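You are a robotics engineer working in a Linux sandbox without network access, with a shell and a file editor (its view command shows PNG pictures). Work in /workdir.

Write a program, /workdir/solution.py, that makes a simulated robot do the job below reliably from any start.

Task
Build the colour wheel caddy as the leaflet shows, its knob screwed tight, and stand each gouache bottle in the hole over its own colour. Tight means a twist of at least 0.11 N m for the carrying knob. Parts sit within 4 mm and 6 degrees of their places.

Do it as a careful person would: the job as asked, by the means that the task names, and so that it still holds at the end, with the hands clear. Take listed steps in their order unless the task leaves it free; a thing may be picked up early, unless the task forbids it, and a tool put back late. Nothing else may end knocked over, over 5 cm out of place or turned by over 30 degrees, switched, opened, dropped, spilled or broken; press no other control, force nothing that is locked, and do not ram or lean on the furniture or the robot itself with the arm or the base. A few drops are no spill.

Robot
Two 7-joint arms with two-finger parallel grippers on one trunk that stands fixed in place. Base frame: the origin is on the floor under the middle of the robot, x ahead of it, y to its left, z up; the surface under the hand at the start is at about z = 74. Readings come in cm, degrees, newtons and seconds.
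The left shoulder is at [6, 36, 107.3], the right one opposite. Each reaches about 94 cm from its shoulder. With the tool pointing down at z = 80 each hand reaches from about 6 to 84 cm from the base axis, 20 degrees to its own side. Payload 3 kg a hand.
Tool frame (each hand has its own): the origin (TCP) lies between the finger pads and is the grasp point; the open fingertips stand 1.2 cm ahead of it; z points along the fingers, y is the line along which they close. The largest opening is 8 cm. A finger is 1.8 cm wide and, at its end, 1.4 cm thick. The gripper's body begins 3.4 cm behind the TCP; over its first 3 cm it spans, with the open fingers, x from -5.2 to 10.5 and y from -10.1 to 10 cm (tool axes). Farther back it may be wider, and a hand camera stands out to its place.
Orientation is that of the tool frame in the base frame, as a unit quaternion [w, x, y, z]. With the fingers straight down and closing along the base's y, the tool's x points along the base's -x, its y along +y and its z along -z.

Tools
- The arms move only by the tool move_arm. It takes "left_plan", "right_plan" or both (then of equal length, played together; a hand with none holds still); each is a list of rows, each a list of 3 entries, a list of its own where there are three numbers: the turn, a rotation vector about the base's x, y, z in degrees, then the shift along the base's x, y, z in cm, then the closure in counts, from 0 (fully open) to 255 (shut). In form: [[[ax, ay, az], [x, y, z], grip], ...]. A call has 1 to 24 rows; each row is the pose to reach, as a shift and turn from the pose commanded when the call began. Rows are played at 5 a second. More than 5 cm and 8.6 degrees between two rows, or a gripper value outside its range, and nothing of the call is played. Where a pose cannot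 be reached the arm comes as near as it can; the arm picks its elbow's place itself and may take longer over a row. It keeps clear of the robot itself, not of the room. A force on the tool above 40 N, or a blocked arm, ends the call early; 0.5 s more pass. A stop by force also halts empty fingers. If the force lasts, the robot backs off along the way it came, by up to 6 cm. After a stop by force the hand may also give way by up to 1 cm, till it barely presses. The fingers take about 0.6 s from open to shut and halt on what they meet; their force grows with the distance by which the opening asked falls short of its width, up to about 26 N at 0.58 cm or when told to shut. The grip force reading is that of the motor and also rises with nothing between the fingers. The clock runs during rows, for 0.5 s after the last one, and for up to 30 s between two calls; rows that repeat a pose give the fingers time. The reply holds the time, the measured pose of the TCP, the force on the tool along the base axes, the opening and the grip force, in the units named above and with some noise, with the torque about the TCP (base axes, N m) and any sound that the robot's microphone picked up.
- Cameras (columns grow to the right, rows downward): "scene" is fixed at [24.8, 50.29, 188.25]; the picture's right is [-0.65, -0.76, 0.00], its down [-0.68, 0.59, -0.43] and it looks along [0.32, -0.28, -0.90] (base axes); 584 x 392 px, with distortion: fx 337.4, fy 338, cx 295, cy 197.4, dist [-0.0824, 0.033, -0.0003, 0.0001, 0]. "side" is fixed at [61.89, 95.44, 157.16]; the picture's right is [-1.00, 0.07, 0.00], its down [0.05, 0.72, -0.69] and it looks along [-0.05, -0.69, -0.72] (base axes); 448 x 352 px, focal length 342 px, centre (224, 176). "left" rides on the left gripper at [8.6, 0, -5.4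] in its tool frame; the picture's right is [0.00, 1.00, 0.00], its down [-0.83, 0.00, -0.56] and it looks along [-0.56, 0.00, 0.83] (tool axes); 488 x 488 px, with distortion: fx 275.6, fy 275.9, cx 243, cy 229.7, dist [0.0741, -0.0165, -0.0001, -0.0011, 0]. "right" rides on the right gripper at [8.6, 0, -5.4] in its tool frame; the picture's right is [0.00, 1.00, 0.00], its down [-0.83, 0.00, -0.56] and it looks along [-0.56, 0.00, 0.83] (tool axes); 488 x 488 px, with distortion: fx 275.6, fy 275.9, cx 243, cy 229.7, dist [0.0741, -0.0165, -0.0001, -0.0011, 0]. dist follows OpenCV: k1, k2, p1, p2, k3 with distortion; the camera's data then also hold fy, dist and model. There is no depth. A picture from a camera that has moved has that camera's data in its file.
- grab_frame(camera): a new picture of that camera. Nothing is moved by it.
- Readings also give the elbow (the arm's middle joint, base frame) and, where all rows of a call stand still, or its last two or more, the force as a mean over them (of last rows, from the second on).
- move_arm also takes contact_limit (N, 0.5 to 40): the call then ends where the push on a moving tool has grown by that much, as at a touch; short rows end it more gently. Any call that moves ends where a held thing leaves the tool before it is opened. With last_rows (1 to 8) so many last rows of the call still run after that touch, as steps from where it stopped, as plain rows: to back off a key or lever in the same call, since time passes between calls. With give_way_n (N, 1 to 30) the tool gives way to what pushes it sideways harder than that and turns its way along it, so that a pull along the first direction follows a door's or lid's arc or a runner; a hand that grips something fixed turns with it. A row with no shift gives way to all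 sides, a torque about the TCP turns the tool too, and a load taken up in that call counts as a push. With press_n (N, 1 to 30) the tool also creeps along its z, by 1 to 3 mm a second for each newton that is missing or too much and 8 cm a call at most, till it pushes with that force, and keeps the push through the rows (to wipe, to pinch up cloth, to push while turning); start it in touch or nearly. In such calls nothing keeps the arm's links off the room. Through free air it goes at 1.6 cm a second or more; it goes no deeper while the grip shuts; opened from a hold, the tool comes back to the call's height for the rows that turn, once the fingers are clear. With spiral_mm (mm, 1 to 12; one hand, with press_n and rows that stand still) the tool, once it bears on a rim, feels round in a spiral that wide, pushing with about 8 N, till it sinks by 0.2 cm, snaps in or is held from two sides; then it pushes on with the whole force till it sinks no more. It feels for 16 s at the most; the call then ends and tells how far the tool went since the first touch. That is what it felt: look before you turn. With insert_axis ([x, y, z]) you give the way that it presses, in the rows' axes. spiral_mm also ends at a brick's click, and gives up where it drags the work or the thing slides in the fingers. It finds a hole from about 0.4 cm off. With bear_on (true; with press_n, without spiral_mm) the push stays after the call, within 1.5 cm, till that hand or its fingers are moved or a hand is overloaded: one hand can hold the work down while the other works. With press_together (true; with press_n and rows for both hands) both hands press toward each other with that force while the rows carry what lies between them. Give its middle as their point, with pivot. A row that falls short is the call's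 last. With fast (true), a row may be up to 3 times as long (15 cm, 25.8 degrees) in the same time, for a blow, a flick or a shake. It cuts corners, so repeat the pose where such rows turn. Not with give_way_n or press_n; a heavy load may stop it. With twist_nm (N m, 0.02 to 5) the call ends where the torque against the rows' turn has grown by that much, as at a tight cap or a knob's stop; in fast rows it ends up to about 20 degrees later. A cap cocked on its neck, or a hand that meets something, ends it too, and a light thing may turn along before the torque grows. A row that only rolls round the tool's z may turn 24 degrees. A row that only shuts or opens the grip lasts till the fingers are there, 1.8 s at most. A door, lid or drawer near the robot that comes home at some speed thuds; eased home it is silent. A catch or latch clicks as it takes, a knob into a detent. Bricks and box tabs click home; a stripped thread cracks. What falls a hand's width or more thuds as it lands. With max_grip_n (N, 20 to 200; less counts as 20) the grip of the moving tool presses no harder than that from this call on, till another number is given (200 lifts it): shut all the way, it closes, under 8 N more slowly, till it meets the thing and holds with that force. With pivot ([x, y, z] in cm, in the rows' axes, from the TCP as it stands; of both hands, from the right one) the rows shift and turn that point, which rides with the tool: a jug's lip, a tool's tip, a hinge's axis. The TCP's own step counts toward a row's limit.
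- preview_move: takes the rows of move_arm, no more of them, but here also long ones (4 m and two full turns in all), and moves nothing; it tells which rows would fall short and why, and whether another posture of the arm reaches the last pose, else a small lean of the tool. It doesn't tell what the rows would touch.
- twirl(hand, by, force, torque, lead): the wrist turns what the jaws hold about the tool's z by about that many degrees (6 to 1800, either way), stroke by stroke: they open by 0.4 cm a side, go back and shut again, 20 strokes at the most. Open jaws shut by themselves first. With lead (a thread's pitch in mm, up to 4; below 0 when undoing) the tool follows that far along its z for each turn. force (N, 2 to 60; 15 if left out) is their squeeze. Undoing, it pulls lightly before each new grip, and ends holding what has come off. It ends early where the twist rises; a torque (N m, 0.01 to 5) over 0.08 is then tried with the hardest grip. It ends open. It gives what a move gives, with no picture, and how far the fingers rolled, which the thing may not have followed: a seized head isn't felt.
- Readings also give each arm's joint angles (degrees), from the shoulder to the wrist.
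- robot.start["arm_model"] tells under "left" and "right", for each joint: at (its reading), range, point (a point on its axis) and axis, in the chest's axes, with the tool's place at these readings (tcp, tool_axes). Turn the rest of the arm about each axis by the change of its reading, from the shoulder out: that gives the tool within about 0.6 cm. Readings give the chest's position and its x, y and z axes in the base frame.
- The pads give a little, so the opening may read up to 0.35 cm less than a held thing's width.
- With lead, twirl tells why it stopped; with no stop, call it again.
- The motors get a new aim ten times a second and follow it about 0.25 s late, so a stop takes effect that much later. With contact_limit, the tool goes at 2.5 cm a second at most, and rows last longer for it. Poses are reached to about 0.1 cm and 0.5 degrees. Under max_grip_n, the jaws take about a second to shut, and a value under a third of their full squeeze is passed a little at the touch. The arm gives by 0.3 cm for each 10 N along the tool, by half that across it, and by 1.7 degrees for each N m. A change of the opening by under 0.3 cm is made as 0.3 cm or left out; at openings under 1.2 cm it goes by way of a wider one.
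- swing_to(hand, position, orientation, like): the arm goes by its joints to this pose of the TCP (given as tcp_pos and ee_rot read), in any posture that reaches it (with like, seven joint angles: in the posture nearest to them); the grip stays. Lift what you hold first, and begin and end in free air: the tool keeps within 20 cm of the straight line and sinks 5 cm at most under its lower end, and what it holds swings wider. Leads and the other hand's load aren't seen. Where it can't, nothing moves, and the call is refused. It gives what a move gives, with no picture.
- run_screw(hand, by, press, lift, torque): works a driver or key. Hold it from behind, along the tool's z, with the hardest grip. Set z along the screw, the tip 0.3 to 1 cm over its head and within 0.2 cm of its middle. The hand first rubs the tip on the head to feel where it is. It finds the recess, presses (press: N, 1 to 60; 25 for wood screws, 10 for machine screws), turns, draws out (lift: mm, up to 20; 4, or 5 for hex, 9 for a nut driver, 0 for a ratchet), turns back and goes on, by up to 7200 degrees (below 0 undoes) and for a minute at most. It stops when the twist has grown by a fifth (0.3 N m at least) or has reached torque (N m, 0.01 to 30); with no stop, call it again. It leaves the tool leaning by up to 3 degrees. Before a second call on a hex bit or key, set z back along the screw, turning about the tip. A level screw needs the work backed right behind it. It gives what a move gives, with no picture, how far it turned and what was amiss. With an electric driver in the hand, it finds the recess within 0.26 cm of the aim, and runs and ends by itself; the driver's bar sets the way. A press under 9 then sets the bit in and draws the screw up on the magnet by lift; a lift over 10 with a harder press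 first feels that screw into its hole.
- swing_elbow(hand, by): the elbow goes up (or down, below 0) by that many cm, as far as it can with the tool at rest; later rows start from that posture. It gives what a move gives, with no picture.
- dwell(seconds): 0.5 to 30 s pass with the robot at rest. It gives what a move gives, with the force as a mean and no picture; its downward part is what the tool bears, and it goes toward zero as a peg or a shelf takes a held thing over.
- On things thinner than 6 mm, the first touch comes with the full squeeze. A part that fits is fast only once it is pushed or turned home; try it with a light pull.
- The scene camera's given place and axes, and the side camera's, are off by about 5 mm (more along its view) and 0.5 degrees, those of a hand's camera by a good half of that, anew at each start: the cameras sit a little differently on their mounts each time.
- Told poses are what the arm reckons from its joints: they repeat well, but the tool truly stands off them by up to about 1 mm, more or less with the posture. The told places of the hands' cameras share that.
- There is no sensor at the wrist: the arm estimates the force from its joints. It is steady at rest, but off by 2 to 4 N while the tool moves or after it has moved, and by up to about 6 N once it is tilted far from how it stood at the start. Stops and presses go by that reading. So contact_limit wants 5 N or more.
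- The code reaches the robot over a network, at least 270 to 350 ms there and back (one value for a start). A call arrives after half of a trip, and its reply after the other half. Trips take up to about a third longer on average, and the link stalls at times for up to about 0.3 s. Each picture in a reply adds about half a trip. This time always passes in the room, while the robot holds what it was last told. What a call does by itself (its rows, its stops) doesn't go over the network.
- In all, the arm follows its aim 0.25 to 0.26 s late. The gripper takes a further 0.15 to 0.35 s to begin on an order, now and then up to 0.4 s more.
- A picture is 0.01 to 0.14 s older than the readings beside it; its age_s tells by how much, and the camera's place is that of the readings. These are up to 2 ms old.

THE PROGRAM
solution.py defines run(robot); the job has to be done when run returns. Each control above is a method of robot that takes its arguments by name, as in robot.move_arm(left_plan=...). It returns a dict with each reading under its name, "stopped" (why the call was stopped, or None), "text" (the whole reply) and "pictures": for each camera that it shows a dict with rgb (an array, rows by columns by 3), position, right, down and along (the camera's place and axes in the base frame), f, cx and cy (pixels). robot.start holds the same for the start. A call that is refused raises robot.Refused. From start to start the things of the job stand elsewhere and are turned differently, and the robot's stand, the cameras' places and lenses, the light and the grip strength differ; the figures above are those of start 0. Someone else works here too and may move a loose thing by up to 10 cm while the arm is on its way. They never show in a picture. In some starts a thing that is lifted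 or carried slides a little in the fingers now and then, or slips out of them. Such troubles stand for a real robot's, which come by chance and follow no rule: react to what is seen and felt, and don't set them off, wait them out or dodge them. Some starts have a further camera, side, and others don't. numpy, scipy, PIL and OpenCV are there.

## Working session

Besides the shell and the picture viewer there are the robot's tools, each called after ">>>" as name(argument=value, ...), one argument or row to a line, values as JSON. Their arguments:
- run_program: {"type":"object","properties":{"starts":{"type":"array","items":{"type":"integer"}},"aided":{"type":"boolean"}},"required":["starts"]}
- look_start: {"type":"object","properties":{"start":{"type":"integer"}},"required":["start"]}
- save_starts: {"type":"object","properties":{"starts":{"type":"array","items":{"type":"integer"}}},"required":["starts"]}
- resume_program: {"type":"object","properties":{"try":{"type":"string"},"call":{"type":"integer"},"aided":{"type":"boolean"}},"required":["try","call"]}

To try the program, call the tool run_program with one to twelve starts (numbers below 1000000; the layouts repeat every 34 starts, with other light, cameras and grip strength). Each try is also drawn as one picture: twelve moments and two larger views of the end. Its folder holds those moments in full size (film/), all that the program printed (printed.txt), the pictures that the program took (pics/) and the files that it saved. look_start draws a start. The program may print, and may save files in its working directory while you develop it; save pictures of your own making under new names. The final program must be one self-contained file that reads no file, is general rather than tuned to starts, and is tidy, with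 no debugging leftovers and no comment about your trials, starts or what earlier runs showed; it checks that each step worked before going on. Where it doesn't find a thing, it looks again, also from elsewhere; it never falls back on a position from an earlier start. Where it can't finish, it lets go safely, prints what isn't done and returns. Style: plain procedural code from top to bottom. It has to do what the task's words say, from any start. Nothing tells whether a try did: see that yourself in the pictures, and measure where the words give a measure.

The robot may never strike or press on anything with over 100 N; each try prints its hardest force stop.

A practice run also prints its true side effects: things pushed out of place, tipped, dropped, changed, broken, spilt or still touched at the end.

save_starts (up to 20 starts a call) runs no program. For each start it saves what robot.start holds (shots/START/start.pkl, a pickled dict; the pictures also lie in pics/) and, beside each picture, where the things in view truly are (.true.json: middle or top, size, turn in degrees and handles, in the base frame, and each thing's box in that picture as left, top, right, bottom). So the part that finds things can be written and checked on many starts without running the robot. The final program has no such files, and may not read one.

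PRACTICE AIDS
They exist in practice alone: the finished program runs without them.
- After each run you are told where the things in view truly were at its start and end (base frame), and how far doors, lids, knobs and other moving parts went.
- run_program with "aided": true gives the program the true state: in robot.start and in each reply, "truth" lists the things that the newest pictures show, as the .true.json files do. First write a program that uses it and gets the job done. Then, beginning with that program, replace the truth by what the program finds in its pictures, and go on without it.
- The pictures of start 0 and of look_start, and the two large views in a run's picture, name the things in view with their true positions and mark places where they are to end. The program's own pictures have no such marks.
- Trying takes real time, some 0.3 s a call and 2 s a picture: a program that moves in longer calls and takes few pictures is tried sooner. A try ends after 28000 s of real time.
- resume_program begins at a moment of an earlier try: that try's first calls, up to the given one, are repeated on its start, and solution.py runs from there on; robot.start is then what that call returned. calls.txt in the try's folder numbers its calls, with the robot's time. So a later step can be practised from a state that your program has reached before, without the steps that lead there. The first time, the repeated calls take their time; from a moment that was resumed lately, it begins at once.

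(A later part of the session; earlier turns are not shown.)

>>> run_program(
  starts=[435,436,437,438,440,441,442,443,444,445,446,453],
  aided=false,
)

```text
start 435: the program ran to its end; ended at 1793 s after 899 calls; force stops 0; side effects: none; picture: runs/069_start435/film.png
truly, at the start (base frame, cm): colour wheel base middle [68.4, 12.8, 79.7], turned 15.0 degrees; spacer pillar middle [42.5, 51.8, 77.3], turned -113.0 degrees; spacer pillar middle [48.0, 29.7, 77.3], turned 44.0 degrees; spacer pillar middle [60.9, 29.3, 77.8], turned -20.0 degrees; spacer pillar middle [45.5, 8.7, 77.3], turned 71.0 degrees; guide plate middle [67.6, 43.5, 76.2], turned 175.0 degrees; red gouache bottle middle [84.4, -30.1, 79.3], turned -39.0 degrees; orange gouache bottle middle [67.9, -3.1, 79.9], turned 17.0 degrees; yellow gouache bottle middle [70.9, -34.5, 76.1], turned 0.0 degrees; green gouache bottle middle [92.4, -13.2, 76.1], turned 97.0 degrees; teal gouache bottle middle [78.1, -20.7, 79.9], turned -140.0 degrees; blue gouache bottle middle [72.2, -9.4, 79.9], turned 15.0 degrees; purple gouache bottle middle [78.7, -34.0, 76.8], turned -15.0 degrees; pink gouache bottle middle [69.8, -20.3, 79.9], turned -10.0 degrees; carrying knob middle [57.7, -15.0, 76.7], turned 175.0 degrees; caddy project board middle [67.3, 9.7, 75.5], turned -86.0 degrees
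truly, at the end (base frame, cm): colour wheel base middle [68.4, 12.8, 79.7], turned 17.0 degrees; spacer pillar middle [71.2, 11.3, 79.1], turned -157.0 degrees; spacer pillar middle [65.6, 14.3, 79.1], turned -124.0 degrees; spacer pillar middle [66.9, 9.9, 79.1], turned -99.0 degrees; spacer pillar middle [69.9, 15.6, 79.1], turned 142.0 degrees; guide plate middle [68.4, 12.8, 82.0], turned 107.0 degrees; red gouache bottle middle [66.5, 18.9, 81.1], turned -53.0 degrees; orange gouache bottle middle [62.8, 15.8, 81.1], turned 22.0 degrees; yellow gouache bottle middle [62.3, 10.9, 81.1], turned 179.0 degrees; green gouache bottle middle [65.4, 7.1, 81.1], turned -59.0 degrees; teal gouache bottle middle [70.3, 6.6, 81.1], turned -123.0 degrees; blue gouache bottle middle [74.1, 9.7, 81.1], turned 16.0 degrees; purple gouache bottle middle [74.6, 14.6, 81.1], turned -51.0 degrees; pink gouache bottle middle [71.4, 18.4, 81.1], turned -118.0 degrees; carrying knob middle [68.4, 12.8, 86.1], turned -72.0 degrees
The caddy is built and filled.

start 436: the program ran to its end; ended at 1519 s after 801 calls; force stops 0; side effects: none; picture: runs/069_start436/film.png
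truly, at the start (base frame, cm): colour wheel base middle [65.4, -4.9, 79.1], turned -95.0 degrees; spacer pillar middle [49.7, 37.0, 76.6], turned -99.0 degrees; spacer pillar middle [61.5, 36.6, 76.6], turned -32.0 degrees; spacer pillar middle [48.2, 18.6, 76.6], turned -155.0 degrees; spacer pillar middle [44.9, -17.2, 76.6], turned -29.0 degrees; guide plate middle [76.6, 25.0, 75.5], turned -6.0 degrees; red gouache bottle middle [64.9, -37.4, 79.3], turned 26.0 degrees; orange gouache bottle middle [69.4, -24.2, 79.3], turned -165.0 degrees; yellow gouache bottle middle [72.5, -35.2, 79.3], turned 62.0 degrees; green gouache bottle middle [61.7, -50.3, 75.4], turned -5.0 degrees; teal gouache bottle middle [61.2, -18.5, 79.3], turned 30.0 degrees; blue gouache bottle middle [82.2, -10.1, 79.3], turned 148.0 degrees; purple gouache bottle middle [80.9, -34.4, 79.3], turned -128.0 degrees; pink gouache bottle middle [64.9, -50.6, 76.1], turned 178.0 degrees; carrying knob middle [50.9, -28.9, 76.0], turned -79.0 degrees; caddy project board middle [67.4, -5.0, 74.7], turned -95.0 degrees
truly, at the end (base frame, cm): colour wheel base middle [65.4, -4.9, 79.1], turned -93.0 degrees; spacer pillar middle [67.6, -7.4, 78.5], turned -167.0 degrees; spacer pillar middle [62.9, -7.1, 78.5], turned -161.0 degrees; spacer pillar middle [67.9, -2.7, 78.5], turned -78.0 degrees; spacer pillar middle [63.1, -2.4, 78.5], turned 53.0 degrees; guide plate middle [65.4, -4.9, 81.5], turned -3.0 degrees; red gouache bottle middle [72.1, -5.3, 80.6], turned 8.0 degrees; orange gouache bottle middle [70.4, -0.4, 80.6], turned -93.0 degrees; yellow gouache bottle middle [65.8, 1.8, 80.6], turned 149.0 degrees; green gouache bottle middle [60.9, 0.1, 80.6], turned 6.0 degrees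; teal gouache bottle middle [58.7, -4.5, 80.6], turned 55.0 degrees; blue gouache bottle middle [60.4, -9.3, 80.6], turned 159.0 degrees; purple gouache bottle middle [64.9, -11.5, 80.6], turned -86.0 degrees; pink gouache bottle middle [69.8, -9.9, 80.6], turned -89.0 degrees; carrying knob middle [65.4, -4.9, 85.8], turned -13.0 degrees
The caddy is built and filled.

start 437: the program ran to its end; ended at 1567 s after 796 calls; force stops 0; side effects: none; picture: runs/069_start437/film.png
truly, at the start (base frame, cm): colour wheel base middle [66.9, 6.0, 79.8], turned -96.0 degrees; spacer pillar middle [53.2, 45.7, 77.2], turned 43.0 degrees; spacer pillar middle [46.3, 30.7, 77.2], turned 173.0 degrees; spacer pillar middle [49.9, 31.3, 77.2], turned -98.0 degrees; spacer pillar middle [60.0, 20.4, 77.8], turned 126.0 degrees; guide plate middle [73.1, 43.1, 76.1], turned -81.0 degrees; red gouache bottle middle [61.0, -32.6, 80.0], turned 73.0 degrees; orange gouache bottle middle [75.5, -13.9, 80.0], turned -170.0 degrees; yellow gouache bottle middle [63.3, -38.6, 76.0], turned -16.0 degrees; green gouache bottle middle [75.0, -33.5, 80.0], turned -180.0 degrees; teal gouache bottle middle [62.1, -12.5, 80.0], turned -96.0 degrees; blue gouache bottle middle [80.3, -0.7, 80.0], turned -62.0 degrees; purple gouache bottle middle [80.3, -21.1, 80.0], turned -136.0 degrees; pink gouache bottle middle [63.6, -19.7, 80.0], turned 36.0 degrees; carrying knob middle [48.9, -18.8, 76.5], turned 173.0 degrees; painted t-shirt middle [69.0, -48.5, 77.3], its own corners (two of the hem, then the upper outer ends) [[69.4, -40.4, 74.6], [69.0, -47.9, 74.6], [58.8, -52.3, 74.6], [77.2, -43.6, 74.6]], the middle of its top edge [66.0, -56.5, 74.9],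 20% lying open
truly, at the end (base frame, cm): colour wheel base middle [67.1, 6.3, 79.8], turned -94.0 degrees; spacer pillar middle [69.7, 8.5, 79.2], turned 75.0 degrees; spacer pillar middle [64.6, 4.1, 79.2], turned 70.0 degrees; spacer pillar middle [65.0, 8.8, 79.2], turned 74.0 degrees; spacer pillar middle [69.3, 3.7, 79.2], turned 120.0 degrees; guide plate middle [67.2, 6.3, 82.3], turned -93.0 degrees; red gouache bottle middle [73.9, 5.9, 81.3], turned -20.0 degrees; orange gouache bottle middle [72.2, 10.7, 81.3], turned 82.0 degrees; yellow gouache bottle middle [67.6, 13.0, 81.3], turned -105.0 degrees; green gouache bottle middle [62.8, 11.4, 81.3], turned -122.0 degrees; teal gouache bottle middle [60.4, 6.7, 81.3], turned -113.0 degrees; blue gouache bottle middle [62.1, 1.9, 81.3], turned 45.0 degrees; purple gouache bottle middle [66.7, -0.4, 81.3], turned -76.0 degrees; pink gouache bottle middle [71.6, 1.2, 81.3], turned 167.0 degrees; carrying knob middle [67.1, 6.3, 86.6], turned 145.0 degrees
Mishap: the pillar has slipped out of the fingers
Mishap: the left hand was stopped in row 2 (left hand): the held thing left the tool; the commanded pose is now the measured one
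Mishap: the plate has slipped out of the fingers
The caddy is built and filled.

start 438: the program ran to its end; ended at 1562 s after 816 calls; force stops 0; side effects: none; picture: runs/069_start438/film.png
truly, at the start (base frame, cm): colour wheel base middle [67.7, 8.6, 79.3], turned -92.0 degrees; spacer pillar middle [50.2, 41.9, 76.7], turned 45.0 degrees; spacer pillar middle [58.1, 29.9, 77.3], turned -23.0 degrees; spacer pillar middle [54.3, 33.8, 77.3], turned -57.0 degrees; spacer pillar middle [50.0, 15.8, 76.7], turned -17.0 degrees; guide plate middle [71.4, 40.9, 75.6], turned 93.0 degrees; red gouache bottle middle [70.1, -15.4, 79.5], turned 51.0 degrees; orange gouache bottle middle [83.3, -0.8, 79.5], turned 95.0 degrees; yellow gouache bottle middle [77.8, -38.5, 76.0], turned -2.0 degrees; green gouache bottle middle [81.4, -18.0, 79.5], turned 100.0 degrees; teal gouache bottle middle [75.5, -21.0, 79.5], turned 162.0 degrees; blue gouache bottle middle [69.5, -7.3, 79.5], turned 73.0 degrees; purple gouache bottle middle [63.6, -28.1, 79.5], turned -107.0 degrees; pink gouache bottle middle [92.4, -23.4, 75.5], turned 96.0 degrees; carrying knob middle [52.7, -13.8, 75.9], turned 179.0 degrees; caddy project board middle [69.7, 8.5, 74.8], turned -92.0 degrees
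truly, at the end (base frame, cm): colour wheel base middle [67.8, 8.6, 79.3], turned -91.0 degrees; spacer pillar middle [65.4, 11.0, 78.7], turned 130.0 degrees; spacer pillar middle [70.1, 6.2, 78.7], turned -54.0 degrees; spacer pillar middle [70.2, 10.9, 78.7], turned -163.0 degrees; spacer pillar middle [65.3, 6.2, 78.7], turned -44.0 degrees; guide plate middle [67.8, 8.6, 81.7], turned 90.0 degrees; red gouache bottle middle [74.6, 8.5, 80.8], turned -39.0 degrees; orange gouache bottle middle [72.7, 13.3, 80.8], turned -5.0 degrees; yellow gouache bottle middle [67.9, 15.3, 80.8], turned -82.0 degrees; green gouache bottle middle [63.1, 13.4, 80.8], turned 69.0 degrees; teal gouache bottle middle [61.0, 8.6, 80.8], turned 146.0 degrees; blue gouache bottle middle [63.0, 3.8, 80.8], turned 116.0 degrees; purple gouache bottle middle [67.8, 1.8, 80.8], turned -167.0 degrees; pink gouache bottle middle [72.6, 3.7, 80.8], turned -165.0 degrees; carrying knob middle [67.8, 8.6, 86.1], turned 82.0 degrees
The caddy is built and filled.

start 440: the program ran to its end; ended at 1294 s after 690 calls; force stops 0; side effects: none; picture: runs/069_start440/film.png
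truly, at the start (base frame, cm): colour wheel base middle [67.5, 1.1, 79.1], turned -85.0 degrees; spacer pillar middle [55.7, 40.4, 76.6], turned 49.0 degrees; spacer pillar middle [58.4, 34.1, 77.2], turned -5.0 degrees; spacer pillar middle [58.2, 20.0, 77.2], turned 39.0 degrees; spacer pillar middle [48.0, 7.1, 76.6], turned 135.0 degrees; guide plate middle [73.3, 26.2, 75.5], turned -94.0 degrees; red gouache bottle middle [73.1, -26.6, 79.3], turned -26.0 degrees; orange gouache bottle middle [78.2, -11.9, 79.3], turned -44.0 degrees; yellow gouache bottle middle [69.7, -33.3, 79.3], turned -174.0 degrees; green gouache bottle middle [79.2, -28.8, 79.3], turned 6.0 degrees; teal gouache bottle middle [87.0, -28.9, 79.3], turned 29.0 degrees; blue gouache bottle middle [83.3, -5.3, 79.3], turned -14.0 degrees; purple gouache bottle middle [88.0, -23.1, 79.3], turned -19.0 degrees; pink gouache bottle middle [71.7, -45.1, 75.4], turned 5.0 degrees; carrying knob middle [63.1, -31.8, 76.0], turned 72.0 degrees; caddy project board middle [69.4, 1.3, 74.8], turned -85.0 degrees
truly, at the end (base frame, cm): colour wheel base middle [67.6, 1.2, 79.1], turned -84.0 degrees; spacer pillar middle [65.1, 3.3, 78.5], turned 45.0 degrees; spacer pillar middle [70.1, -0.8, 78.5], turned -89.0 degrees; spacer pillar middle [65.5, -1.3, 78.5], turned -55.0 degrees; spacer pillar middle [69.7, 3.8, 78.5], turned -154.0 degrees; guide plate middle [67.7, 1.2, 81.5], turned -84.0 degrees; red gouache bottle middle [74.2, 1.9, 80.6], turned -34.0 degrees; orange gouache bottle middle [71.8, 6.4, 80.6], turned -8.0 degrees; yellow gouache bottle middle [66.9, 7.8, 80.6], turned -32.0 degrees; green gouache bottle middle [62.5, 5.4, 80.6], turned -3.0 degrees; teal gouache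 bottle middle [61.1, 0.5, 80.6], turned 40.0 degrees; blue gouache bottle middle [63.5, -3.9, 80.6], turned 12.0 degrees; purple gouache bottle middle [68.3, -5.3, 80.6], turned 107.0 degrees; pink gouache bottle middle [72.8, -2.9, 80.6], turned 53.0 degrees; carrying knob middle [67.6, 1.2, 85.7], turned 55.0 degrees
The caddy is built and filled.

start 441: the program ran to its end; ended at 1514 s after 662 calls; force stops 0; side effects: none; picture: runs/069_start441/film.png
truly, at the start (base frame, cm): colour wheel base middle [79.6, 9.8, 79.6], turned 94.0 degrees; spacer pillar middle [57.0, 43.9, 77.2], turned 35.0 degrees; spacer pillar middle [56.1, 29.7, 77.2], turned 0.0 degrees; spacer pillar middle [57.2, 24.2, 77.2], turned -115.0 degrees; spacer pillar middle [49.9, -5.1, 77.2], turned 165.0 degrees; guide plate middle [77.9, 39.9, 76.1], turned 36.0 degrees; red gouache bottle middle [92.8, -27.6, 76.0], turned -94.0 degrees; orange gouache bottle middle [77.4, -10.4, 79.8], turned -175.0 degrees; yellow gouache bottle middle [68.6, -27.1, 79.8], turned -137.0 degrees; green gouache bottle middle [79.8, -22.5, 79.8], turned 15.0 degrees; teal gouache bottle middle [73.4, -20.8, 79.8], turned -50.0 degrees; blue gouache bottle middle [71.5, -12.7, 79.8], turned 22.0 degrees; purple gouache bottle middle [86.2, -20.2, 79.8], turned -40.0 degrees; pink gouache bottle middle [76.7, -33.2, 79.8], turned 123.0 degrees; carrying knob middle [62.1, -17.3, 76.6], turned 44.0 degrees; caddy project board middle [73.0, 3.3, 75.4], turned -92.0 degrees
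truly, at the end (base frame, cm): colour wheel base middle [75.9, 13.4, 79.6], turned 87.0 degrees; spacer pillar middle [78.3, 15.6, 79.0], turned -89.0 degrees; spacer pillar middle [73.8, 15.8, 79.0], turned 2.0 degrees; spacer pillar middle [78.0, 11.1, 79.0], turned -168.0 degrees; spacer pillar middle [73.6, 11.3, 79.0], turned 101.0 degrees; guide plate middle [75.9, 13.4, 81.9], turned -3.0 degrees; red gouache bottle middle [98.0, -32.6, 76.0], turned -122.0 degrees; orange gouache bottle middle [71.2, 9.2, 81.0], turned -103.0 degrees; yellow gouache bottle middle [75.5, 7.1, 81.0], turned -111.0 degrees; green gouache bottle middle [80.2, 8.7, 81.0], turned -24.0 degrees; teal gouache bottle middle [73.4, -20.8, 79.8], turned -50.0 degrees; blue gouache bottle middle [71.5, -12.8, 79.8], turned 22.0 degrees; purple gouache bottle middle [45.9, -0.1, 79.2], turned -25.0 degrees; pink gouache bottle middle [76.7, -33.2, 79.8], turned 123.0 degrees; carrying knob middle [75.9, 13.4, 85.9], turned 27.0 degrees
Mishap: the bottle is not where it was
Mishap: there is no way to bring the bottle to its place
Mishap: there is no way to bring the bottle to its place
Mishap: there is no way to bring the bottle to its place
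Mishap: there is no way to bring the bottle to its place
Mishap: there is no way to bring the bottle to its place
Mishap: there is no way to bring the bottle to its place
Mishap: there is no way to bring the bottle to its place
Mishap: there is no way to bring the bottle to its place
Mishap: there is no way to bring the bottle to its place
Not done: red, pink, purple, blue, teal

start 442: the program ran to its end; ended at 1593 s after 839 calls; force stops 0; side effects: none; picture: runs/069_start442/film.png
truly, at the start (base frame, cm): colour wheel base middle [62.1, 21.9, 79.4], turned 18.0 degrees; spacer pillar middle [35.8, 54.8, 76.8], turned 166.0 degrees; spacer pillar middle [41.1, 44.3, 76.8], turned -67.0 degrees; spacer pillar middle [32.6, 33.7, 76.8], turned 30.0 degrees; spacer pillar middle [44.1, 26.7, 74.8], turned 98.0 degrees; guide plate middle [66.3, 54.3, 75.7], turned -150.0 degrees; red gouache bottle middle [81.2, -5.7, 79.6], turned 145.0 degrees; orange gouache bottle middle [62.2, 5.6, 79.6], turned 154.0 degrees; yellow gouache bottle middle [65.2, -10.9, 79.6], turned 89.0 degrees; green gouache bottle middle [85.8, -18.5, 79.6], turned -27.0 degrees; teal gouache bottle middle [68.0, -28.1, 75.6], turned -175.0 degrees; blue gouache bottle middle [70.9, -0.8, 79.6], turned 101.0 degrees; purple gouache bottle middle [79.4, -11.9, 79.6], turned -36.0 degrees; pink gouache bottle middle [79.8, -26.4, 76.1], turned 15.0 degrees; carrying knob middle [59.3, -13.4, 76.2], turned 175.0 degrees; painted t-shirt middle [76.1, -34.2, 76.9], its own corners (two of the hem, then the upper outer ends) [[74.7, -26.2, 74.2], [76.3, -33.4, 74.1], [66.9, -40.1, 74.1], [83.1, -27.8, 74.1]], the middle of its top edge [74.7, -42.8, 74.5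], 21% lying open
truly, at the end (base frame, cm): colour wheel base middle [62.1, 21.9, 79.4], turned 18.0 degrees; spacer pillar middle [59.1, 23.4, 78.8], turned -86.0 degrees; spacer pillar middle [65.1, 20.3, 78.8], turned -99.0 degrees; spacer pillar middle [63.6, 24.8, 78.8], turned 57.0 degrees; spacer pillar middle [60.5, 18.8, 78.8], turned -23.0 degrees; guide plate middle [62.1, 21.8, 81.9], turned -162.0 degrees; red gouache bottle middle [60.1, 28.3, 80.9], turned 47.0 degrees; orange gouache bottle middle [56.1, 24.9, 80.9], turned 167.0 degrees; yellow gouache bottle middle [55.7, 19.7, 80.9], turned 76.0 degrees; green gouache bottle middle [59.0, 15.8, 80.9], turned 36.0 degrees; teal gouache bottle middle [64.2, 15.4, 80.9], turned 88.0 degrees; blue gouache bottle middle [68.1, 18.7, 80.9], turned 103.0 degrees; purple gouache bottle middle [68.6, 23.9, 80.9], turned -149.0 degrees; pink gouache bottle middle [65.2, 27.8, 80.9], turned -46.0 degrees; carrying knob middle [62.1, 21.9, 86.2], turned 69.0 degrees
The caddy is built and filled.

start 443: the program ran to its end; ended at 1274 s after 658 calls; force stops 0; side effects: none; picture: runs/069_start443/film.png
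truly, at the start (base frame, cm): colour wheel base middle [72.5, 5.0, 79.3], turned 90.0 degrees; spacer pillar middle [67.5, 38.0, 77.3], turned -137.0 degrees; spacer pillar middle [52.1, 31.2, 76.7], turned -10.0 degrees; spacer pillar middle [55.7, 28.0, 76.7], turned -76.0 degrees; spacer pillar middle [53.2, -2.9, 76.7], turned -78.0 degrees; guide plate middle [82.5, 28.6, 75.6], turned 162.0 degrees; red gouache bottle middle [86.8, -35.3, 79.5], turned -137.0 degrees; orange gouache bottle middle [86.8, -1.9, 79.5], turned 78.0 degrees; yellow gouache bottle middle [68.8, -36.9, 79.5], turned 35.0 degrees; green gouache bottle middle [75.8, -29.8, 79.5], turned 58.0 degrees; teal gouache bottle middle [67.5, -28.4, 79.5], turned -121.0 degrees; blue gouache bottle middle [72.8, -13.3, 79.5], turned 80.0 degrees; purple gouache bottle middle [83.8, -23.1, 79.5], turned -110.0 degrees; pink gouache bottle middle [73.0, -22.7, 79.5], turned 104.0 degrees; carrying knob middle [49.6, -22.5, 75.5], turned 121.0 degrees; caddy project board middle [74.0, 1.2, 74.8], turned -96.0 degrees
truly, at the end (base frame, cm): colour wheel base middle [72.6, 5.0, 79.3], turned 91.0 degrees; spacer pillar middle [74.9, 7.4, 78.7], turned -76.0 degrees; spacer pillar middle [70.2, 7.3, 78.7], turned 162.0 degrees; spacer pillar middle [70.2, 2.5, 78.7], turned -176.0 degrees; spacer pillar middle [75.0, 2.6, 78.7], turned -17.0 degrees; guide plate middle [72.6, 4.9, 81.8], turned 91.0 degrees; red gouache bottle middle [65.7, 4.8, 80.8], turned -107.0 degrees; orange gouache bottle middle [67.9, 0.1, 80.8], turned 79.0 degrees; yellow gouache bottle middle [72.6, -1.9, 80.8], turned 62.0 degrees; green gouache bottle middle [77.5, 0.2, 80.8], turned 118.0 degrees; teal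 gouache bottle middle [79.4, 5.1, 80.8], turned -50.0 degrees; blue gouache bottle middle [77.2, 9.8, 80.8], turned 35.0 degrees; purple gouache bottle middle [72.4, 11.7, 80.8], turned -154.0 degrees; pink gouache bottle middle [67.7, 9.6, 80.8], turned 136.0 degrees; carrying knob middle [72.5, 5.0, 86.1], turned -151.0 degrees
The caddy is built and filled.

start 444: the program ran to its end; ended at 1393 s after 733 calls; force stops 0; side effects: none; picture: runs/069_start444/film.png
truly, at the start (base frame, cm): colour wheel base middle [64.7, 4.7, 79.1], turned 89.0 degrees; spacer pillar middle [49.1, 42.1, 77.2], turned -1.0 degrees; spacer pillar middle [46.7, 29.3, 76.7], turned 66.0 degrees; spacer pillar middle [47.1, 35.5, 76.7], turned -150.0 degrees; spacer pillar middle [46.7, 0.6, 76.7], turned -66.0 degrees; guide plate middle [68.3, 45.0, 75.7], turned -108.0 degrees; red gouache bottle middle [64.3, -12.8, 79.3], turned -65.0 degrees; orange gouache bottle middle [79.8, 1.9, 79.3], turned -33.0 degrees; yellow gouache bottle middle [89.1, -25.0, 75.6], turned -86.0 degrees; green gouache bottle middle [81.2, -12.0, 79.3], turned -81.0 degrees; teal gouache bottle middle [70.7, -28.6, 78.7], turned 22.0 degrees; blue gouache bottle middle [80.0, 9.5, 79.3], turned 170.0 degrees; purple gouache bottle middle [76.4, -14.7, 79.3], turned 167.0 degrees; pink gouache bottle middle [83.4, -28.1, 78.7], turned -87.0 degrees; carrying knob middle [57.0, -34.7, 75.6], turned -161.0 degrees; caddy project board middle [65.6, 11.7, 74.9], turned -86.0 degrees
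truly, at the end (base frame, cm): colour wheel base middle [64.7, 4.7, 79.1], turned 92.0 degrees; spacer pillar middle [66.9, 7.0, 78.5], turned 16.0 degrees; spacer pillar middle [67.0, 2.6, 78.5], turned 38.0 degrees; spacer pillar middle [62.4, 6.9, 78.5], turned 6.0 degrees; spacer pillar middle [62.6, 2.4, 78.5], turned -99.0 degrees; guide plate middle [64.8, 4.7, 81.4], turned -178.0 degrees; red gouache bottle middle [58.4, 4.6, 80.5], turned -49.0 degrees; orange gouache bottle middle [60.4, 0.2, 80.5], turned 13.0 degrees; yellow gouache bottle middle [65.0, -1.6, 80.5], turned -54.0 degrees; green gouache bottle middle [69.4, 0.4, 80.5], turned -49.0 degrees; teal gouache bottle middle [71.1, 4.9, 80.5], turned 23.0 degrees; blue gouache bottle middle [69.0, 9.3, 80.5], turned 97.0 degrees; purple gouache bottle middle [64.5, 11.0, 80.5], turned 154.0 degrees; pink gouache bottle middle [60.1, 9.0, 80.5], turned 36.0 degrees; carrying knob middle [64.7, 4.7, 85.4], turned 40.0 degrees
The caddy is built and filled.

start 445: the program ran to its end; ended at 1323 s after 691 calls; force stops 0; side effects: none; picture: runs/069_start445/film.png
truly, at the start (base frame, cm): colour wheel base middle [69.0, 5.4, 80.0], turned -91.0 degrees; spacer pillar middle [57.9, 46.4, 77.3], turned 157.0 degrees; spacer pillar middle [54.9, 35.7, 77.9], turned 1.0 degrees; spacer pillar middle [63.0, 45.2, 77.9], turned -111.0 degrees; spacer pillar middle [49.4, 9.9, 77.3], turned -25.0 degrees; guide plate middle [75.0, 27.6, 76.2], turned 100.0 degrees; red gouache bottle middle [72.7, -33.0, 80.1], turned -31.0 degrees; orange gouache bottle middle [84.2, 3.9, 80.1], turned 119.0 degrees; yellow gouache bottle middle [73.6, -27.3, 80.1], turned -165.0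 degrees; green gouache bottle middle [66.2, -33.2, 80.1], turned -105.0 degrees; teal gouache bottle middle [65.7, -27.3, 80.1], turned 116.0 degrees; blue gouache bottle middle [85.9, -7.6, 80.1], turned -162.0 degrees; purple gouache bottle middle [79.8, -27.9, 80.1], turned -167.0 degrees; pink gouache bottle middle [82.5, -34.3, 80.1], turned -63.0 degrees; carrying knob middle [53.0, -16.0, 76.6], turned 122.0 degrees; caddy project board middle [71.0, 5.3, 75.4], turned -91.0 degrees
truly, at the end (base frame, cm): colour wheel base middle [69.2, 5.4, 80.0], turned -89.0 degrees; spacer pillar middle [71.5, 7.8, 79.3], turned 18.0 degrees; spacer pillar middle [66.7, 7.7, 79.3], turned 142.0 degrees; spacer pillar middle [66.8, 3.0, 79.3], turned 134.0 degrees; spacer pillar middle [71.6, 3.1, 79.3], turned -80.0 degrees; guide plate middle [69.2, 5.4, 82.4], turned 91.0 degrees; red gouache bottle middle [76.0, 5.5, 81.4], turned -21.0 degrees; orange gouache bottle middle [73.9, 10.3, 81.4], turned 30.0 degrees; yellow gouache bottle middle [69.0, 12.2, 81.4], turned -114.0 degrees; green gouache bottle middle [64.3, 10.2, 81.4], turned 30.0 degrees; teal gouache bottle middle [62.4, 5.3, 81.4], turned 146.0 degrees; blue gouache bottle middle [64.4, 0.5, 81.4], turned -155.0 degrees; purple gouache bottle middle [69.3, -1.4, 81.4], turned -137.0 degrees; pink gouache bottle middle [74.1, 0.7, 81.4], turned 52.0 degrees; carrying knob middle [69.2, 5.4, 86.8], turned -169.0 degrees
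Mishap: the bottle has slipped out of the fingers
Mishap: the bottle has slipped out of the fingers
The caddy is built and filled.

start 446: the program ran to its end; ended at 1842 s after 902 calls; force stops 0; side effects: none; picture: runs/069_start446/film.png
truly, at the start (base frame, cm): colour wheel base middle [71.2, -0.3, 79.1], turned -96.0 degrees; spacer pillar middle [61.4, 34.4, 77.2], turned 52.0 degrees; spacer pillar middle [53.0, 20.1, 76.7], turned -49.0 degrees; spacer pillar middle [57.4, 19.3, 76.7], turned -127.0 degrees; spacer pillar middle [56.1, 6.0, 76.7], turned 89.0 degrees; guide plate middle [78.0, 25.9, 75.6], turned 71.0 degrees; red gouache bottle middle [75.8, -44.4, 76.0], turned 11.0 degrees; orange gouache bottle middle [82.8, -16.0, 79.3], turned 41.0 degrees; yellow gouache bottle middle [76.5, -27.1, 79.3], turned -179.0 degrees; green gouache bottle middle [67.1, -34.9, 79.3], turned -46.0 degrees; teal gouache bottle middle [66.6, -17.7, 79.3], turned -96.0 degrees; blue gouache bottle middle [75.3, -18.2, 79.3], turned -105.0 degrees; purple gouache bottle middle [93.1, -32.1, 75.5], turned -95.0 degrees; pink gouache bottle middle [71.7, -26.1, 79.3], turned -108.0 degrees; carrying knob middle [58.2, -25.1, 76.1], turned 111.0 degrees; caddy project board middle [73.0, -0.5, 74.9], turned -96.0 degrees
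truly, at the end (base frame, cm): colour wheel base middle [69.3, -0.5, 79.1], turned -90.0 degrees; spacer pillar middle [71.6, -2.8, 78.5], turned -15.0 degrees; spacer pillar middle [67.1, 1.7, 78.5], turned -36.0 degrees; spacer pillar middle [71.6, 1.7, 78.5], turned 126.0 degrees; spacer pillar middle [67.1, -2.8, 78.5], turned 8.0 degrees; guide plate middle [69.4, -0.6, 81.4], turned 0.0 degrees; red gouache bottle middle [75.8, -0.5, 80.5], turned 126.0 degrees; orange gouache bottle middle [73.8, 3.9, 80.5], turned -5.0 degrees; yellow gouache bottle middle [69.3, 5.8, 80.5], turned -15.0 degrees; green gouache bottle middle [64.8, 4.0, 80.5], turned 118.0 degrees; teal gouache bottle middle [62.9, -0.5, 80.5], turned -82.0 degrees; blue gouache bottle middle [64.8, -5.0, 80.5], turned -101.0 degrees; purple gouache bottle middle [69.3, -6.9, 80.5], turned 65.0 degrees; pink gouache bottle middle [73.9, -5.1, 80.5], turned -30.0 degrees; carrying knob middle [69.3, -0.5, 85.5], turned -99.0 degrees
Mishap: the bottle has slipped out of the fingers
Mishap: the bottle has slipped out of the fingers
Mishap: the bottle has slipped out of the fingers
The caddy is built and filled.

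start 453: the program ran to its end; ended at 1908 s after 930 calls; force stops 0; side effects: none; picture: runs/069_start453/film.png
truly, at the start (base frame, cm): colour wheel base middle [64.3, 1.8, 79.4], turned -180.0 degrees; spacer pillar middle [40.5, 38.0, 76.8], turned 36.0 degrees; spacer pillar middle [47.3, 17.2, 76.8], turned 137.0 degrees; spacer pillar middle [55.9, 40.9, 74.8], turned 10.0 degrees; spacer pillar middle [44.7, 1.7, 76.8], turned 4.0 degrees; guide plate middle [70.3, 32.1, 75.7], turned 176.0 degrees; red gouache bottle middle [71.7, -47.4, 76.3], turned -9.0 degrees; orange gouache bottle middle [78.3, 9.1, 79.6], turned 69.0 degrees; yellow gouache bottle middle [63.5, -28.4, 79.6], turned -86.0 degrees; green gouache bottle middle [76.9, -40.6, 79.6], turned -95.0 degrees; teal gouache bottle middle [71.7, -35.7, 79.6], turned -127.0 degrees; blue gouache bottle middle [76.8, -22.3, 79.6], turned 124.0 degrees; purple gouache bottle middle [85.6, -32.6, 79.6], turned -149.0 degrees; pink gouache bottle middle [76.0, -27.7, 79.6], turned -8.0 degrees; carrying knob middle [47.9, -21.4, 75.6], turned 93.0 degrees; caddy project board middle [66.6, -1.7, 74.9], turned -86.0 degrees
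truly, at the end (base frame, cm): colour wheel base middle [64.4, 2.0, 79.4], turned -179.0 degrees; spacer pillar middle [62.0, 4.3, 78.8], turned 162.0 degrees; spacer pillar middle [62.1, -0.5, 78.8], turned 54.0 degrees; spacer pillar middle [66.9, -0.3, 78.8], turned 2.0 degrees; spacer pillar middle [66.8, 4.5, 78.8], turned 90.0 degrees; guide plate middle [64.4, 2.0, 81.9], turned 91.0 degrees; red gouache bottle middle [64.5, -4.8, 80.9], turned 64.0 degrees; orange gouache bottle middle [69.4, -2.8, 80.9], turned 100.0 degrees; yellow gouache bottle middle [71.2, 2.2, 80.9], turned -171.0 degrees; green gouache bottle middle [69.2, 6.9, 80.9], turned -48.0 degrees; teal gouache bottle middle [64.3, 8.9, 80.9], turned 20.0 degrees; blue gouache bottle middle [59.5, 6.8, 80.9], turned -155.0 degrees; purple gouache bottle middle [57.6, 1.9, 80.9], turned -143.0 degrees; pink gouache bottle middle [59.7, -2.9, 80.9], turned 7.0 degrees; carrying knob middle [64.4, 2.0, 86.2], turned -167.0 degrees
Mishap: the bottle has slipped out of the fingers
Mishap: the bottle has slipped out of the fingers
The caddy is built and filled.
```

```bash
cd /workdir && cmp solution.py final_v2.py && echo same && wc -l solution.py && python3 -m py_compile solution.py && ls runs | tail -20 && cat runs/069_start441/printed.txt | tail -20 && ls runs/069_start441 && ls runs/069_start441/pics | wc -l
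```

```text
same
2253 solution.py
068_start428
068_start429
068_start430
068_start431
068_start432
068_start433
068_start434
068_start439
069_start435
069_start436
069_start437
069_start438
069_start440
069_start441
069_start442
069_start443
069_start444
069_start445
069_start446
069_start453
Mishap: the bottle is not where it was
Mishap: there is no way to bring the bottle to its place
Mishap: there is no way to bring the bottle to its place
Mishap: there is no way to bring the bottle to its place
Mishap: there is no way to bring the bottle to its place
Mishap: there is no way to bring the bottle to its place
Mishap: there is no way to bring the bottle to its place
Mishap: there is no way to bring the bottle to its place
Mishap: there is no way to bring the bottle to its place
Mishap: there is no way to bring the bottle to its place
Not done: red, pink, purple, blue, teal
calls.txt
film
film.png
pics
printed.txt
solution.py
462
```

```bash
cd /workdir && cat pf.py; cat pj.py; tail -80 runs/069_start441/calls.txt | cut -c1-160
```

```text
import sys,cv2,numpy as np,glob,os,json
# pf.py run x0 y0 x1 y1 zoom calls...   (no log needed; a:b gives all grabs in the range)
run=sys.argv[1]; x0,y0,x1,y1=map(int,sys.argv[2:6]); z=float(sys.argv[6]); ims=[]
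looks=[int(l.split()[0]) for l in open(f'/workdir/runs/{run}/calls.txt') if 'grab_frame' in l]
pics=sorted(glob.glob(f'/workdir/runs/{run}/pics/*.png'),key=lambda f:int(os.path.basename(f).split('_')[0]))[-len(looks):]
ks=[]
for n in sys.argv[7:]:
    if ':' in n:
        a,b=map(int,n.split(':')); ks+=[k for k,c in enumerate(looks) if a<=c<=b]
    else: ks.append(int(np.argmin(np.abs(np.array(looks)-int(n)))))
for k in ks:
    im=cv2.resize(cv2.imread(pics[k])[y0:y1,x0:x1],None,fx=z,fy=z,interpolation=cv2.INTER_CUBIC); cv2.putText(im,str(looks[k])+os.path.basename(pics[k]).split('_')[1][0],(3,14),0,.5,(255,255,255)); ims.append(im)
c=min(len(ims),max(1,1300//ims[0].shape[1]))
while len(ims)%c: ims.append(0*ims[0])
cv2.imwrite('/workdir/v/m.png',np.vstack([np.hstack(ims[i:i+c]) for i in range(0,len(ims),c)]))
import sys,glob,os,json,numpy as np
def poses(run):
    looks=[int(l.split()[0]) for l in open(f'/workdir/runs/{run}/calls.txt') if 'grab_frame' in l]
    pics=sorted(glob.glob(f'/workdir/runs/{run}/pics/*.png'),key=lambda f:int(os.path.basename(f).split('_')[0]))[-len(looks):]
    A=np.array([[0, 1, 0], [-0.82687, 0, -0.5624], [-0.5624, 0, 0.82687]]); out={}
    for c,p in zip(looks,pics):
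        j=json.load(open(p[:-3]+'json')); M=np.array([j['right'],j['down'],j['along']]); R=M.T@A
        u,_,v=np.linalg.svd(R); R=u@v
        out[c]=(np.array(j['position'])-R@[8.6,0,-5.4],R,p,j)
    return out
if __name__=='__main__':
    np.set_printoptions(precision=2,suppress=True)
    for c,(P,R,p,j) in poses(sys.argv[1]).items():
        if int(sys.argv[2])<=c<=int(sys.argv[3]): print(c,os.path.basename(p),P,'z',R[:,2],'yaw %.0f'%np.degrees(np.arctan2(R[1,0],R[0,0])))
583 1192.8 s grab_frame
584 1195.2 s swing_to
585 1195.6 s grab_frame
586 1202.5 s swing_to
587 1202.8 s grab_frame
588 1206.8 s swing_to
589 1207.1 s grab_frame
590 1211.0 s swing_to
591 1211.3 s grab_frame
592 1239.5 s swing_to
593 1239.8 s grab_frame
594 1243.8 s swing_to
595 1244.2 s grab_frame
596 1247.0 s swing_to
597 1247.3 s grab_frame
598 1249.7 s swing_to
599 1250.0 s grab_frame
600 1257.0 s swing_to
601 1257.2 s grab_frame
602 1261.2 s swing_to
603 1261.6 s grab_frame
604 1265.5 s swing_to
605 1265.9 s grab_frame
606 1294.3 s swing_to
607 1294.6 s grab_frame
608 1298.5 s swing_to
609 1298.8 s grab_frame
610 1301.6 s swing_to
611 1301.9 s grab_frame
612 1304.3 s swing_to
613 1304.7 s grab_frame
614 1311.6 s swing_to
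615 1311.9 s grab_frame
616 1315.9 s swing_to
617 1316.2 s grab_frame
618 1320.2 s swing_to
619 1320.5 s grab_frame
620 1349.3 s swing_to
621 1349.7 s grab_frame
622 1353.6 s swing_to
623 1353.9 s grab_frame
624 1356.7 s swing_to
625 1357.0 s grab_frame
626 1359.4 s swing_to
627 1359.6 s grab_frame
628 1366.6 s swing_to
629 1366.9 s grab_frame
630 1370.9 s swing_to
631 1371.2 s grab_frame
632 1375.2 s swing_to
633 1375.5 s grab_frame
634 1404.7 s swing_to
635 1405.0 s grab_frame
636 1409.0 s swing_to
637 1409.2 s grab_frame
638 1412.0 s swing_to
639 1412.3 s grab_frame
640 1414.8 s swing_to
641 1415.1 s grab_frame
642 1422.0 s swing_to
643 1422.3 s grab_frame
644 1426.3 s swing_to
645 1426.6 s grab_frame
646 1430.6 s swing_to
647 1430.9 s grab_frame
648 1460.6 s swing_to
649 1460.9 s grab_frame
650 1464.8 s swing_to
651 1465.1 s grab_frame
652 1467.9 s swing_to
653 1468.2 s grab_frame
654 1470.6 s swing_to
655 1470.9 s grab_frame
656 1477.8 s swing_to
657 1478.2 s grab_frame
658 1482.3 s swing_to
659 1482.6 s grab_frame
660 1486.6 s swing_to
661 1486.9 s grab_frame
662 1513.6 s swing_to
```

```bash
cd /workdir && cat runs/069_start441/printed.txt | head -30; grep -v -e grab_frame -e swing_to runs/069_start441/calls.txt | tail -14; python3 pj.py 069_start441 490 570
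```

```text
Mishap: the bottle is not where it was
Mishap: there is no way to bring the bottle to its place
Mishap: there is no way to bring the bottle to its place
Mishap: there is no way to bring the bottle to its place
Mishap: there is no way to bring the bottle to its place
Mishap: there is no way to bring the bottle to its place
Mishap: there is no way to bring the bottle to its place
Mishap: there is no way to bring the bottle to its place
Mishap: there is no way to bring the bottle to its place
Mishap: there is no way to bring the bottle to its place
Not done: red, pink, purple, blue, teal
508 940.7 s move_arm
510 943.2 s move_arm
511 946.1 s move_arm
512 947.7 s move_arm
513 949.2 s move_arm
514 950.7 s move_arm
515 951.9 s move_arm
517 956.2 s move_arm
519 960.8 s move_arm
521 962.8 s move_arm
523 965.2 s move_arm
524 966.6 s move_arm
546 1045.2 s move_arm
548 1067.8 s move_arm
491 542_right.png [ 86.63 -27.58  88.56] z [ 0.34 -0.   -0.94] yaw -0
494 545_right.png [ 86.31 -20.28  92.65] z [ 0.15  0.09 -0.99] yaw -150
496 547_right.png [ 86.34 -20.31  86.69] z [ 0.15  0.09 -0.99] yaw -150
498 549_right.png [ 86.35 -20.26  83.45] z [ 0.16  0.08 -0.98] yaw -150
500 551_right.png [ 86.36 -20.25  83.46] z [ 0.16  0.08 -0.98] yaw -150
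503 554_right.png [ 86.38 -20.23  89.41] z [ 0.16  0.08 -0.98] yaw -150
507 559_right.png [46.1   0.02 87.83] z [ 0.13  0.13 -0.98] yaw -135
509 561_right.png [46.09 -0.02 85.84] z [ 0.13  0.12 -0.98] yaw -135
516 568_right.png [45.96 -0.05 89.9 ] z [ 0.12  0.13 -0.98] yaw -135
520 572_right.png [ 89.32 -27.37  85.66] z [ 0.26 -0.02 -0.97] yaw 175
522 574_right.png [ 89.25 -27.27  79.56] z [ 0.26 -0.03 -0.97] yaw 175
526 578_right.png [ 84.27 -22.65 102.  ] z [ 0.18 -0.1  -0.98] yaw 150
528 580_right.png [ 71.82 -27.64 104.28] z [ 0.42  0.01 -0.91] yaw 180
530 582_right.png [ 84.28 -32.57 102.05] z [ 0.18  0.1  -0.98] yaw -150
532 584_right.png [ 86.52 -27.58  97.49] z [ 0.34 -0.   -0.94] yaw -0
535 588_left.png [75.86 13.4  98.05] z [ 0.   -0.01 -1.  ] yaw 0
537 590_left.png [76.06 13.35 98.09] z [ 0. -0. -1.] yaw 120
539 592_left.png [76.09 13.5  98.1 ] z [ 0.  0. -1.] yaw -120
542 595_right.png [ 76.19 -20.15  97.87] z [ 0.56 -0.32 -0.77] yaw 150
544 597_right.png [ 87.74 -32.76  95.24] z [ 0.42  0.   -0.91] yaw -180
547 601_right.png [ 91.76 -32.62  88.56] z [ 0.34 -0.   -0.94] yaw 0
550 604_right.png [ 83.22 -27.75 102.  ] z [ 0.18 -0.11 -0.98] yaw 150
552 606_right.png [ 70.79 -32.73 104.19] z [ 0.42 -0.   -0.91] yaw 180
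554 608_right.png [ 83.22 -37.65 102.02] z [ 0.18  0.1  -0.98] yaw -150
556 610_right.png [ 85.46 -32.58  97.47] z [ 0.34 -0.   -0.94] yaw 0
559 613_left.png [75.8  13.38 98.12] z [-0. -0. -1.] yaw 0
561 615_left.png [75.99 13.24 98.09] z [ 0. -0. -1.] yaw 120
563 618_left.png [76.06 13.54 98.08] z [ 0.  0. -1.] yaw -120
565 620_left.png [ 78.69  13.46 100.04] z [ 0.  0. -1.] yaw 0
567 622_left.png [ 74.77  15.83 100.1 ] z [ 0. -0. -1.] yaw 120
569 624_left.png [ 66.23  13.48 102.05] z [ 0.21 -0.   -0.98] yaw 180
```

View /workdir/runs/069_start441/film.png

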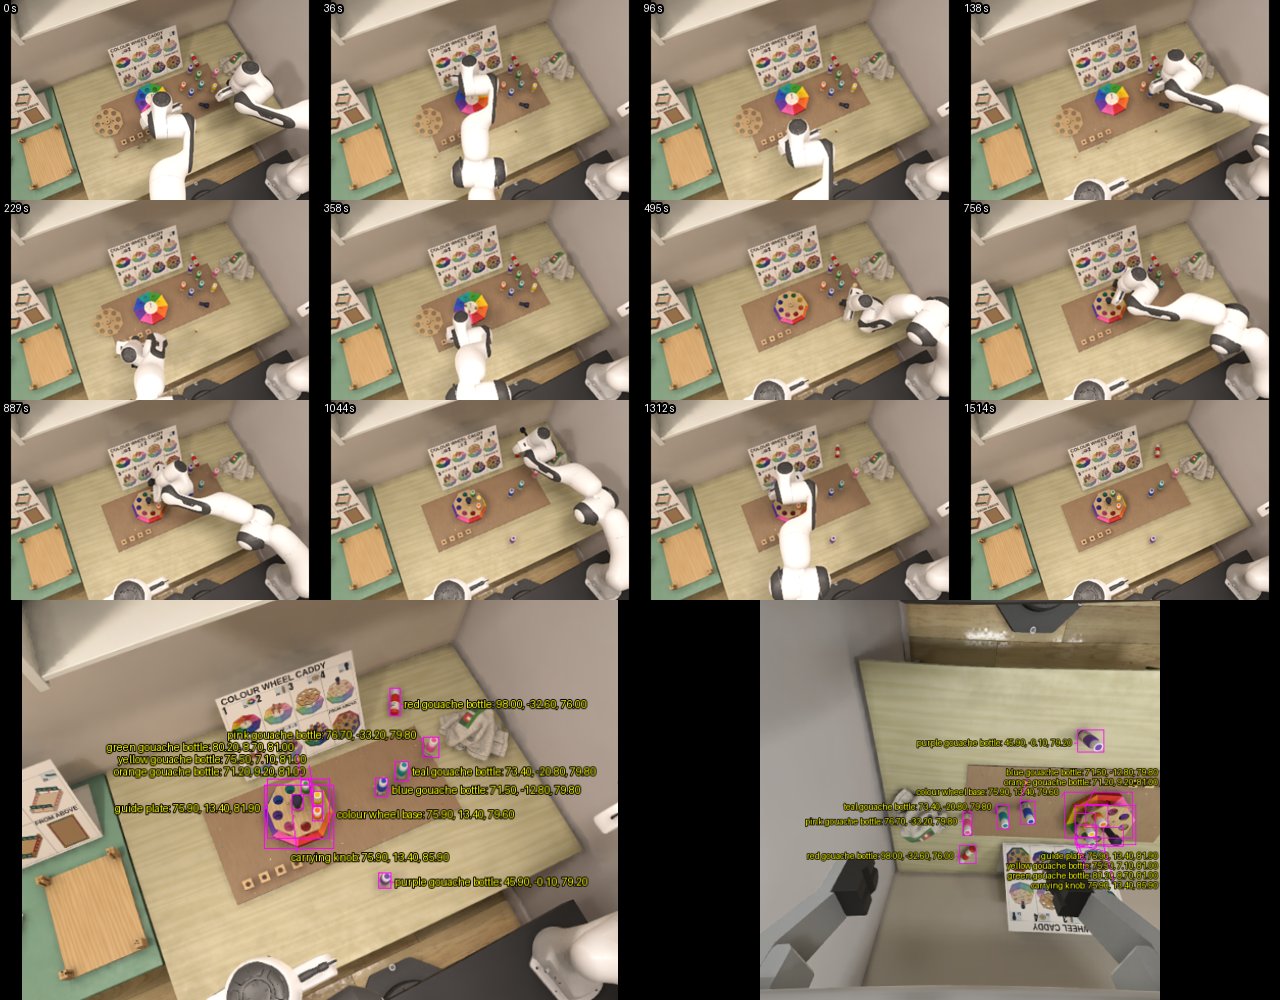

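```bash
cd /workdir && python3 pf.py 069_start441 0 0 488 488 0.85 491 520 522 526 532 547
```

```text
(no output)
```

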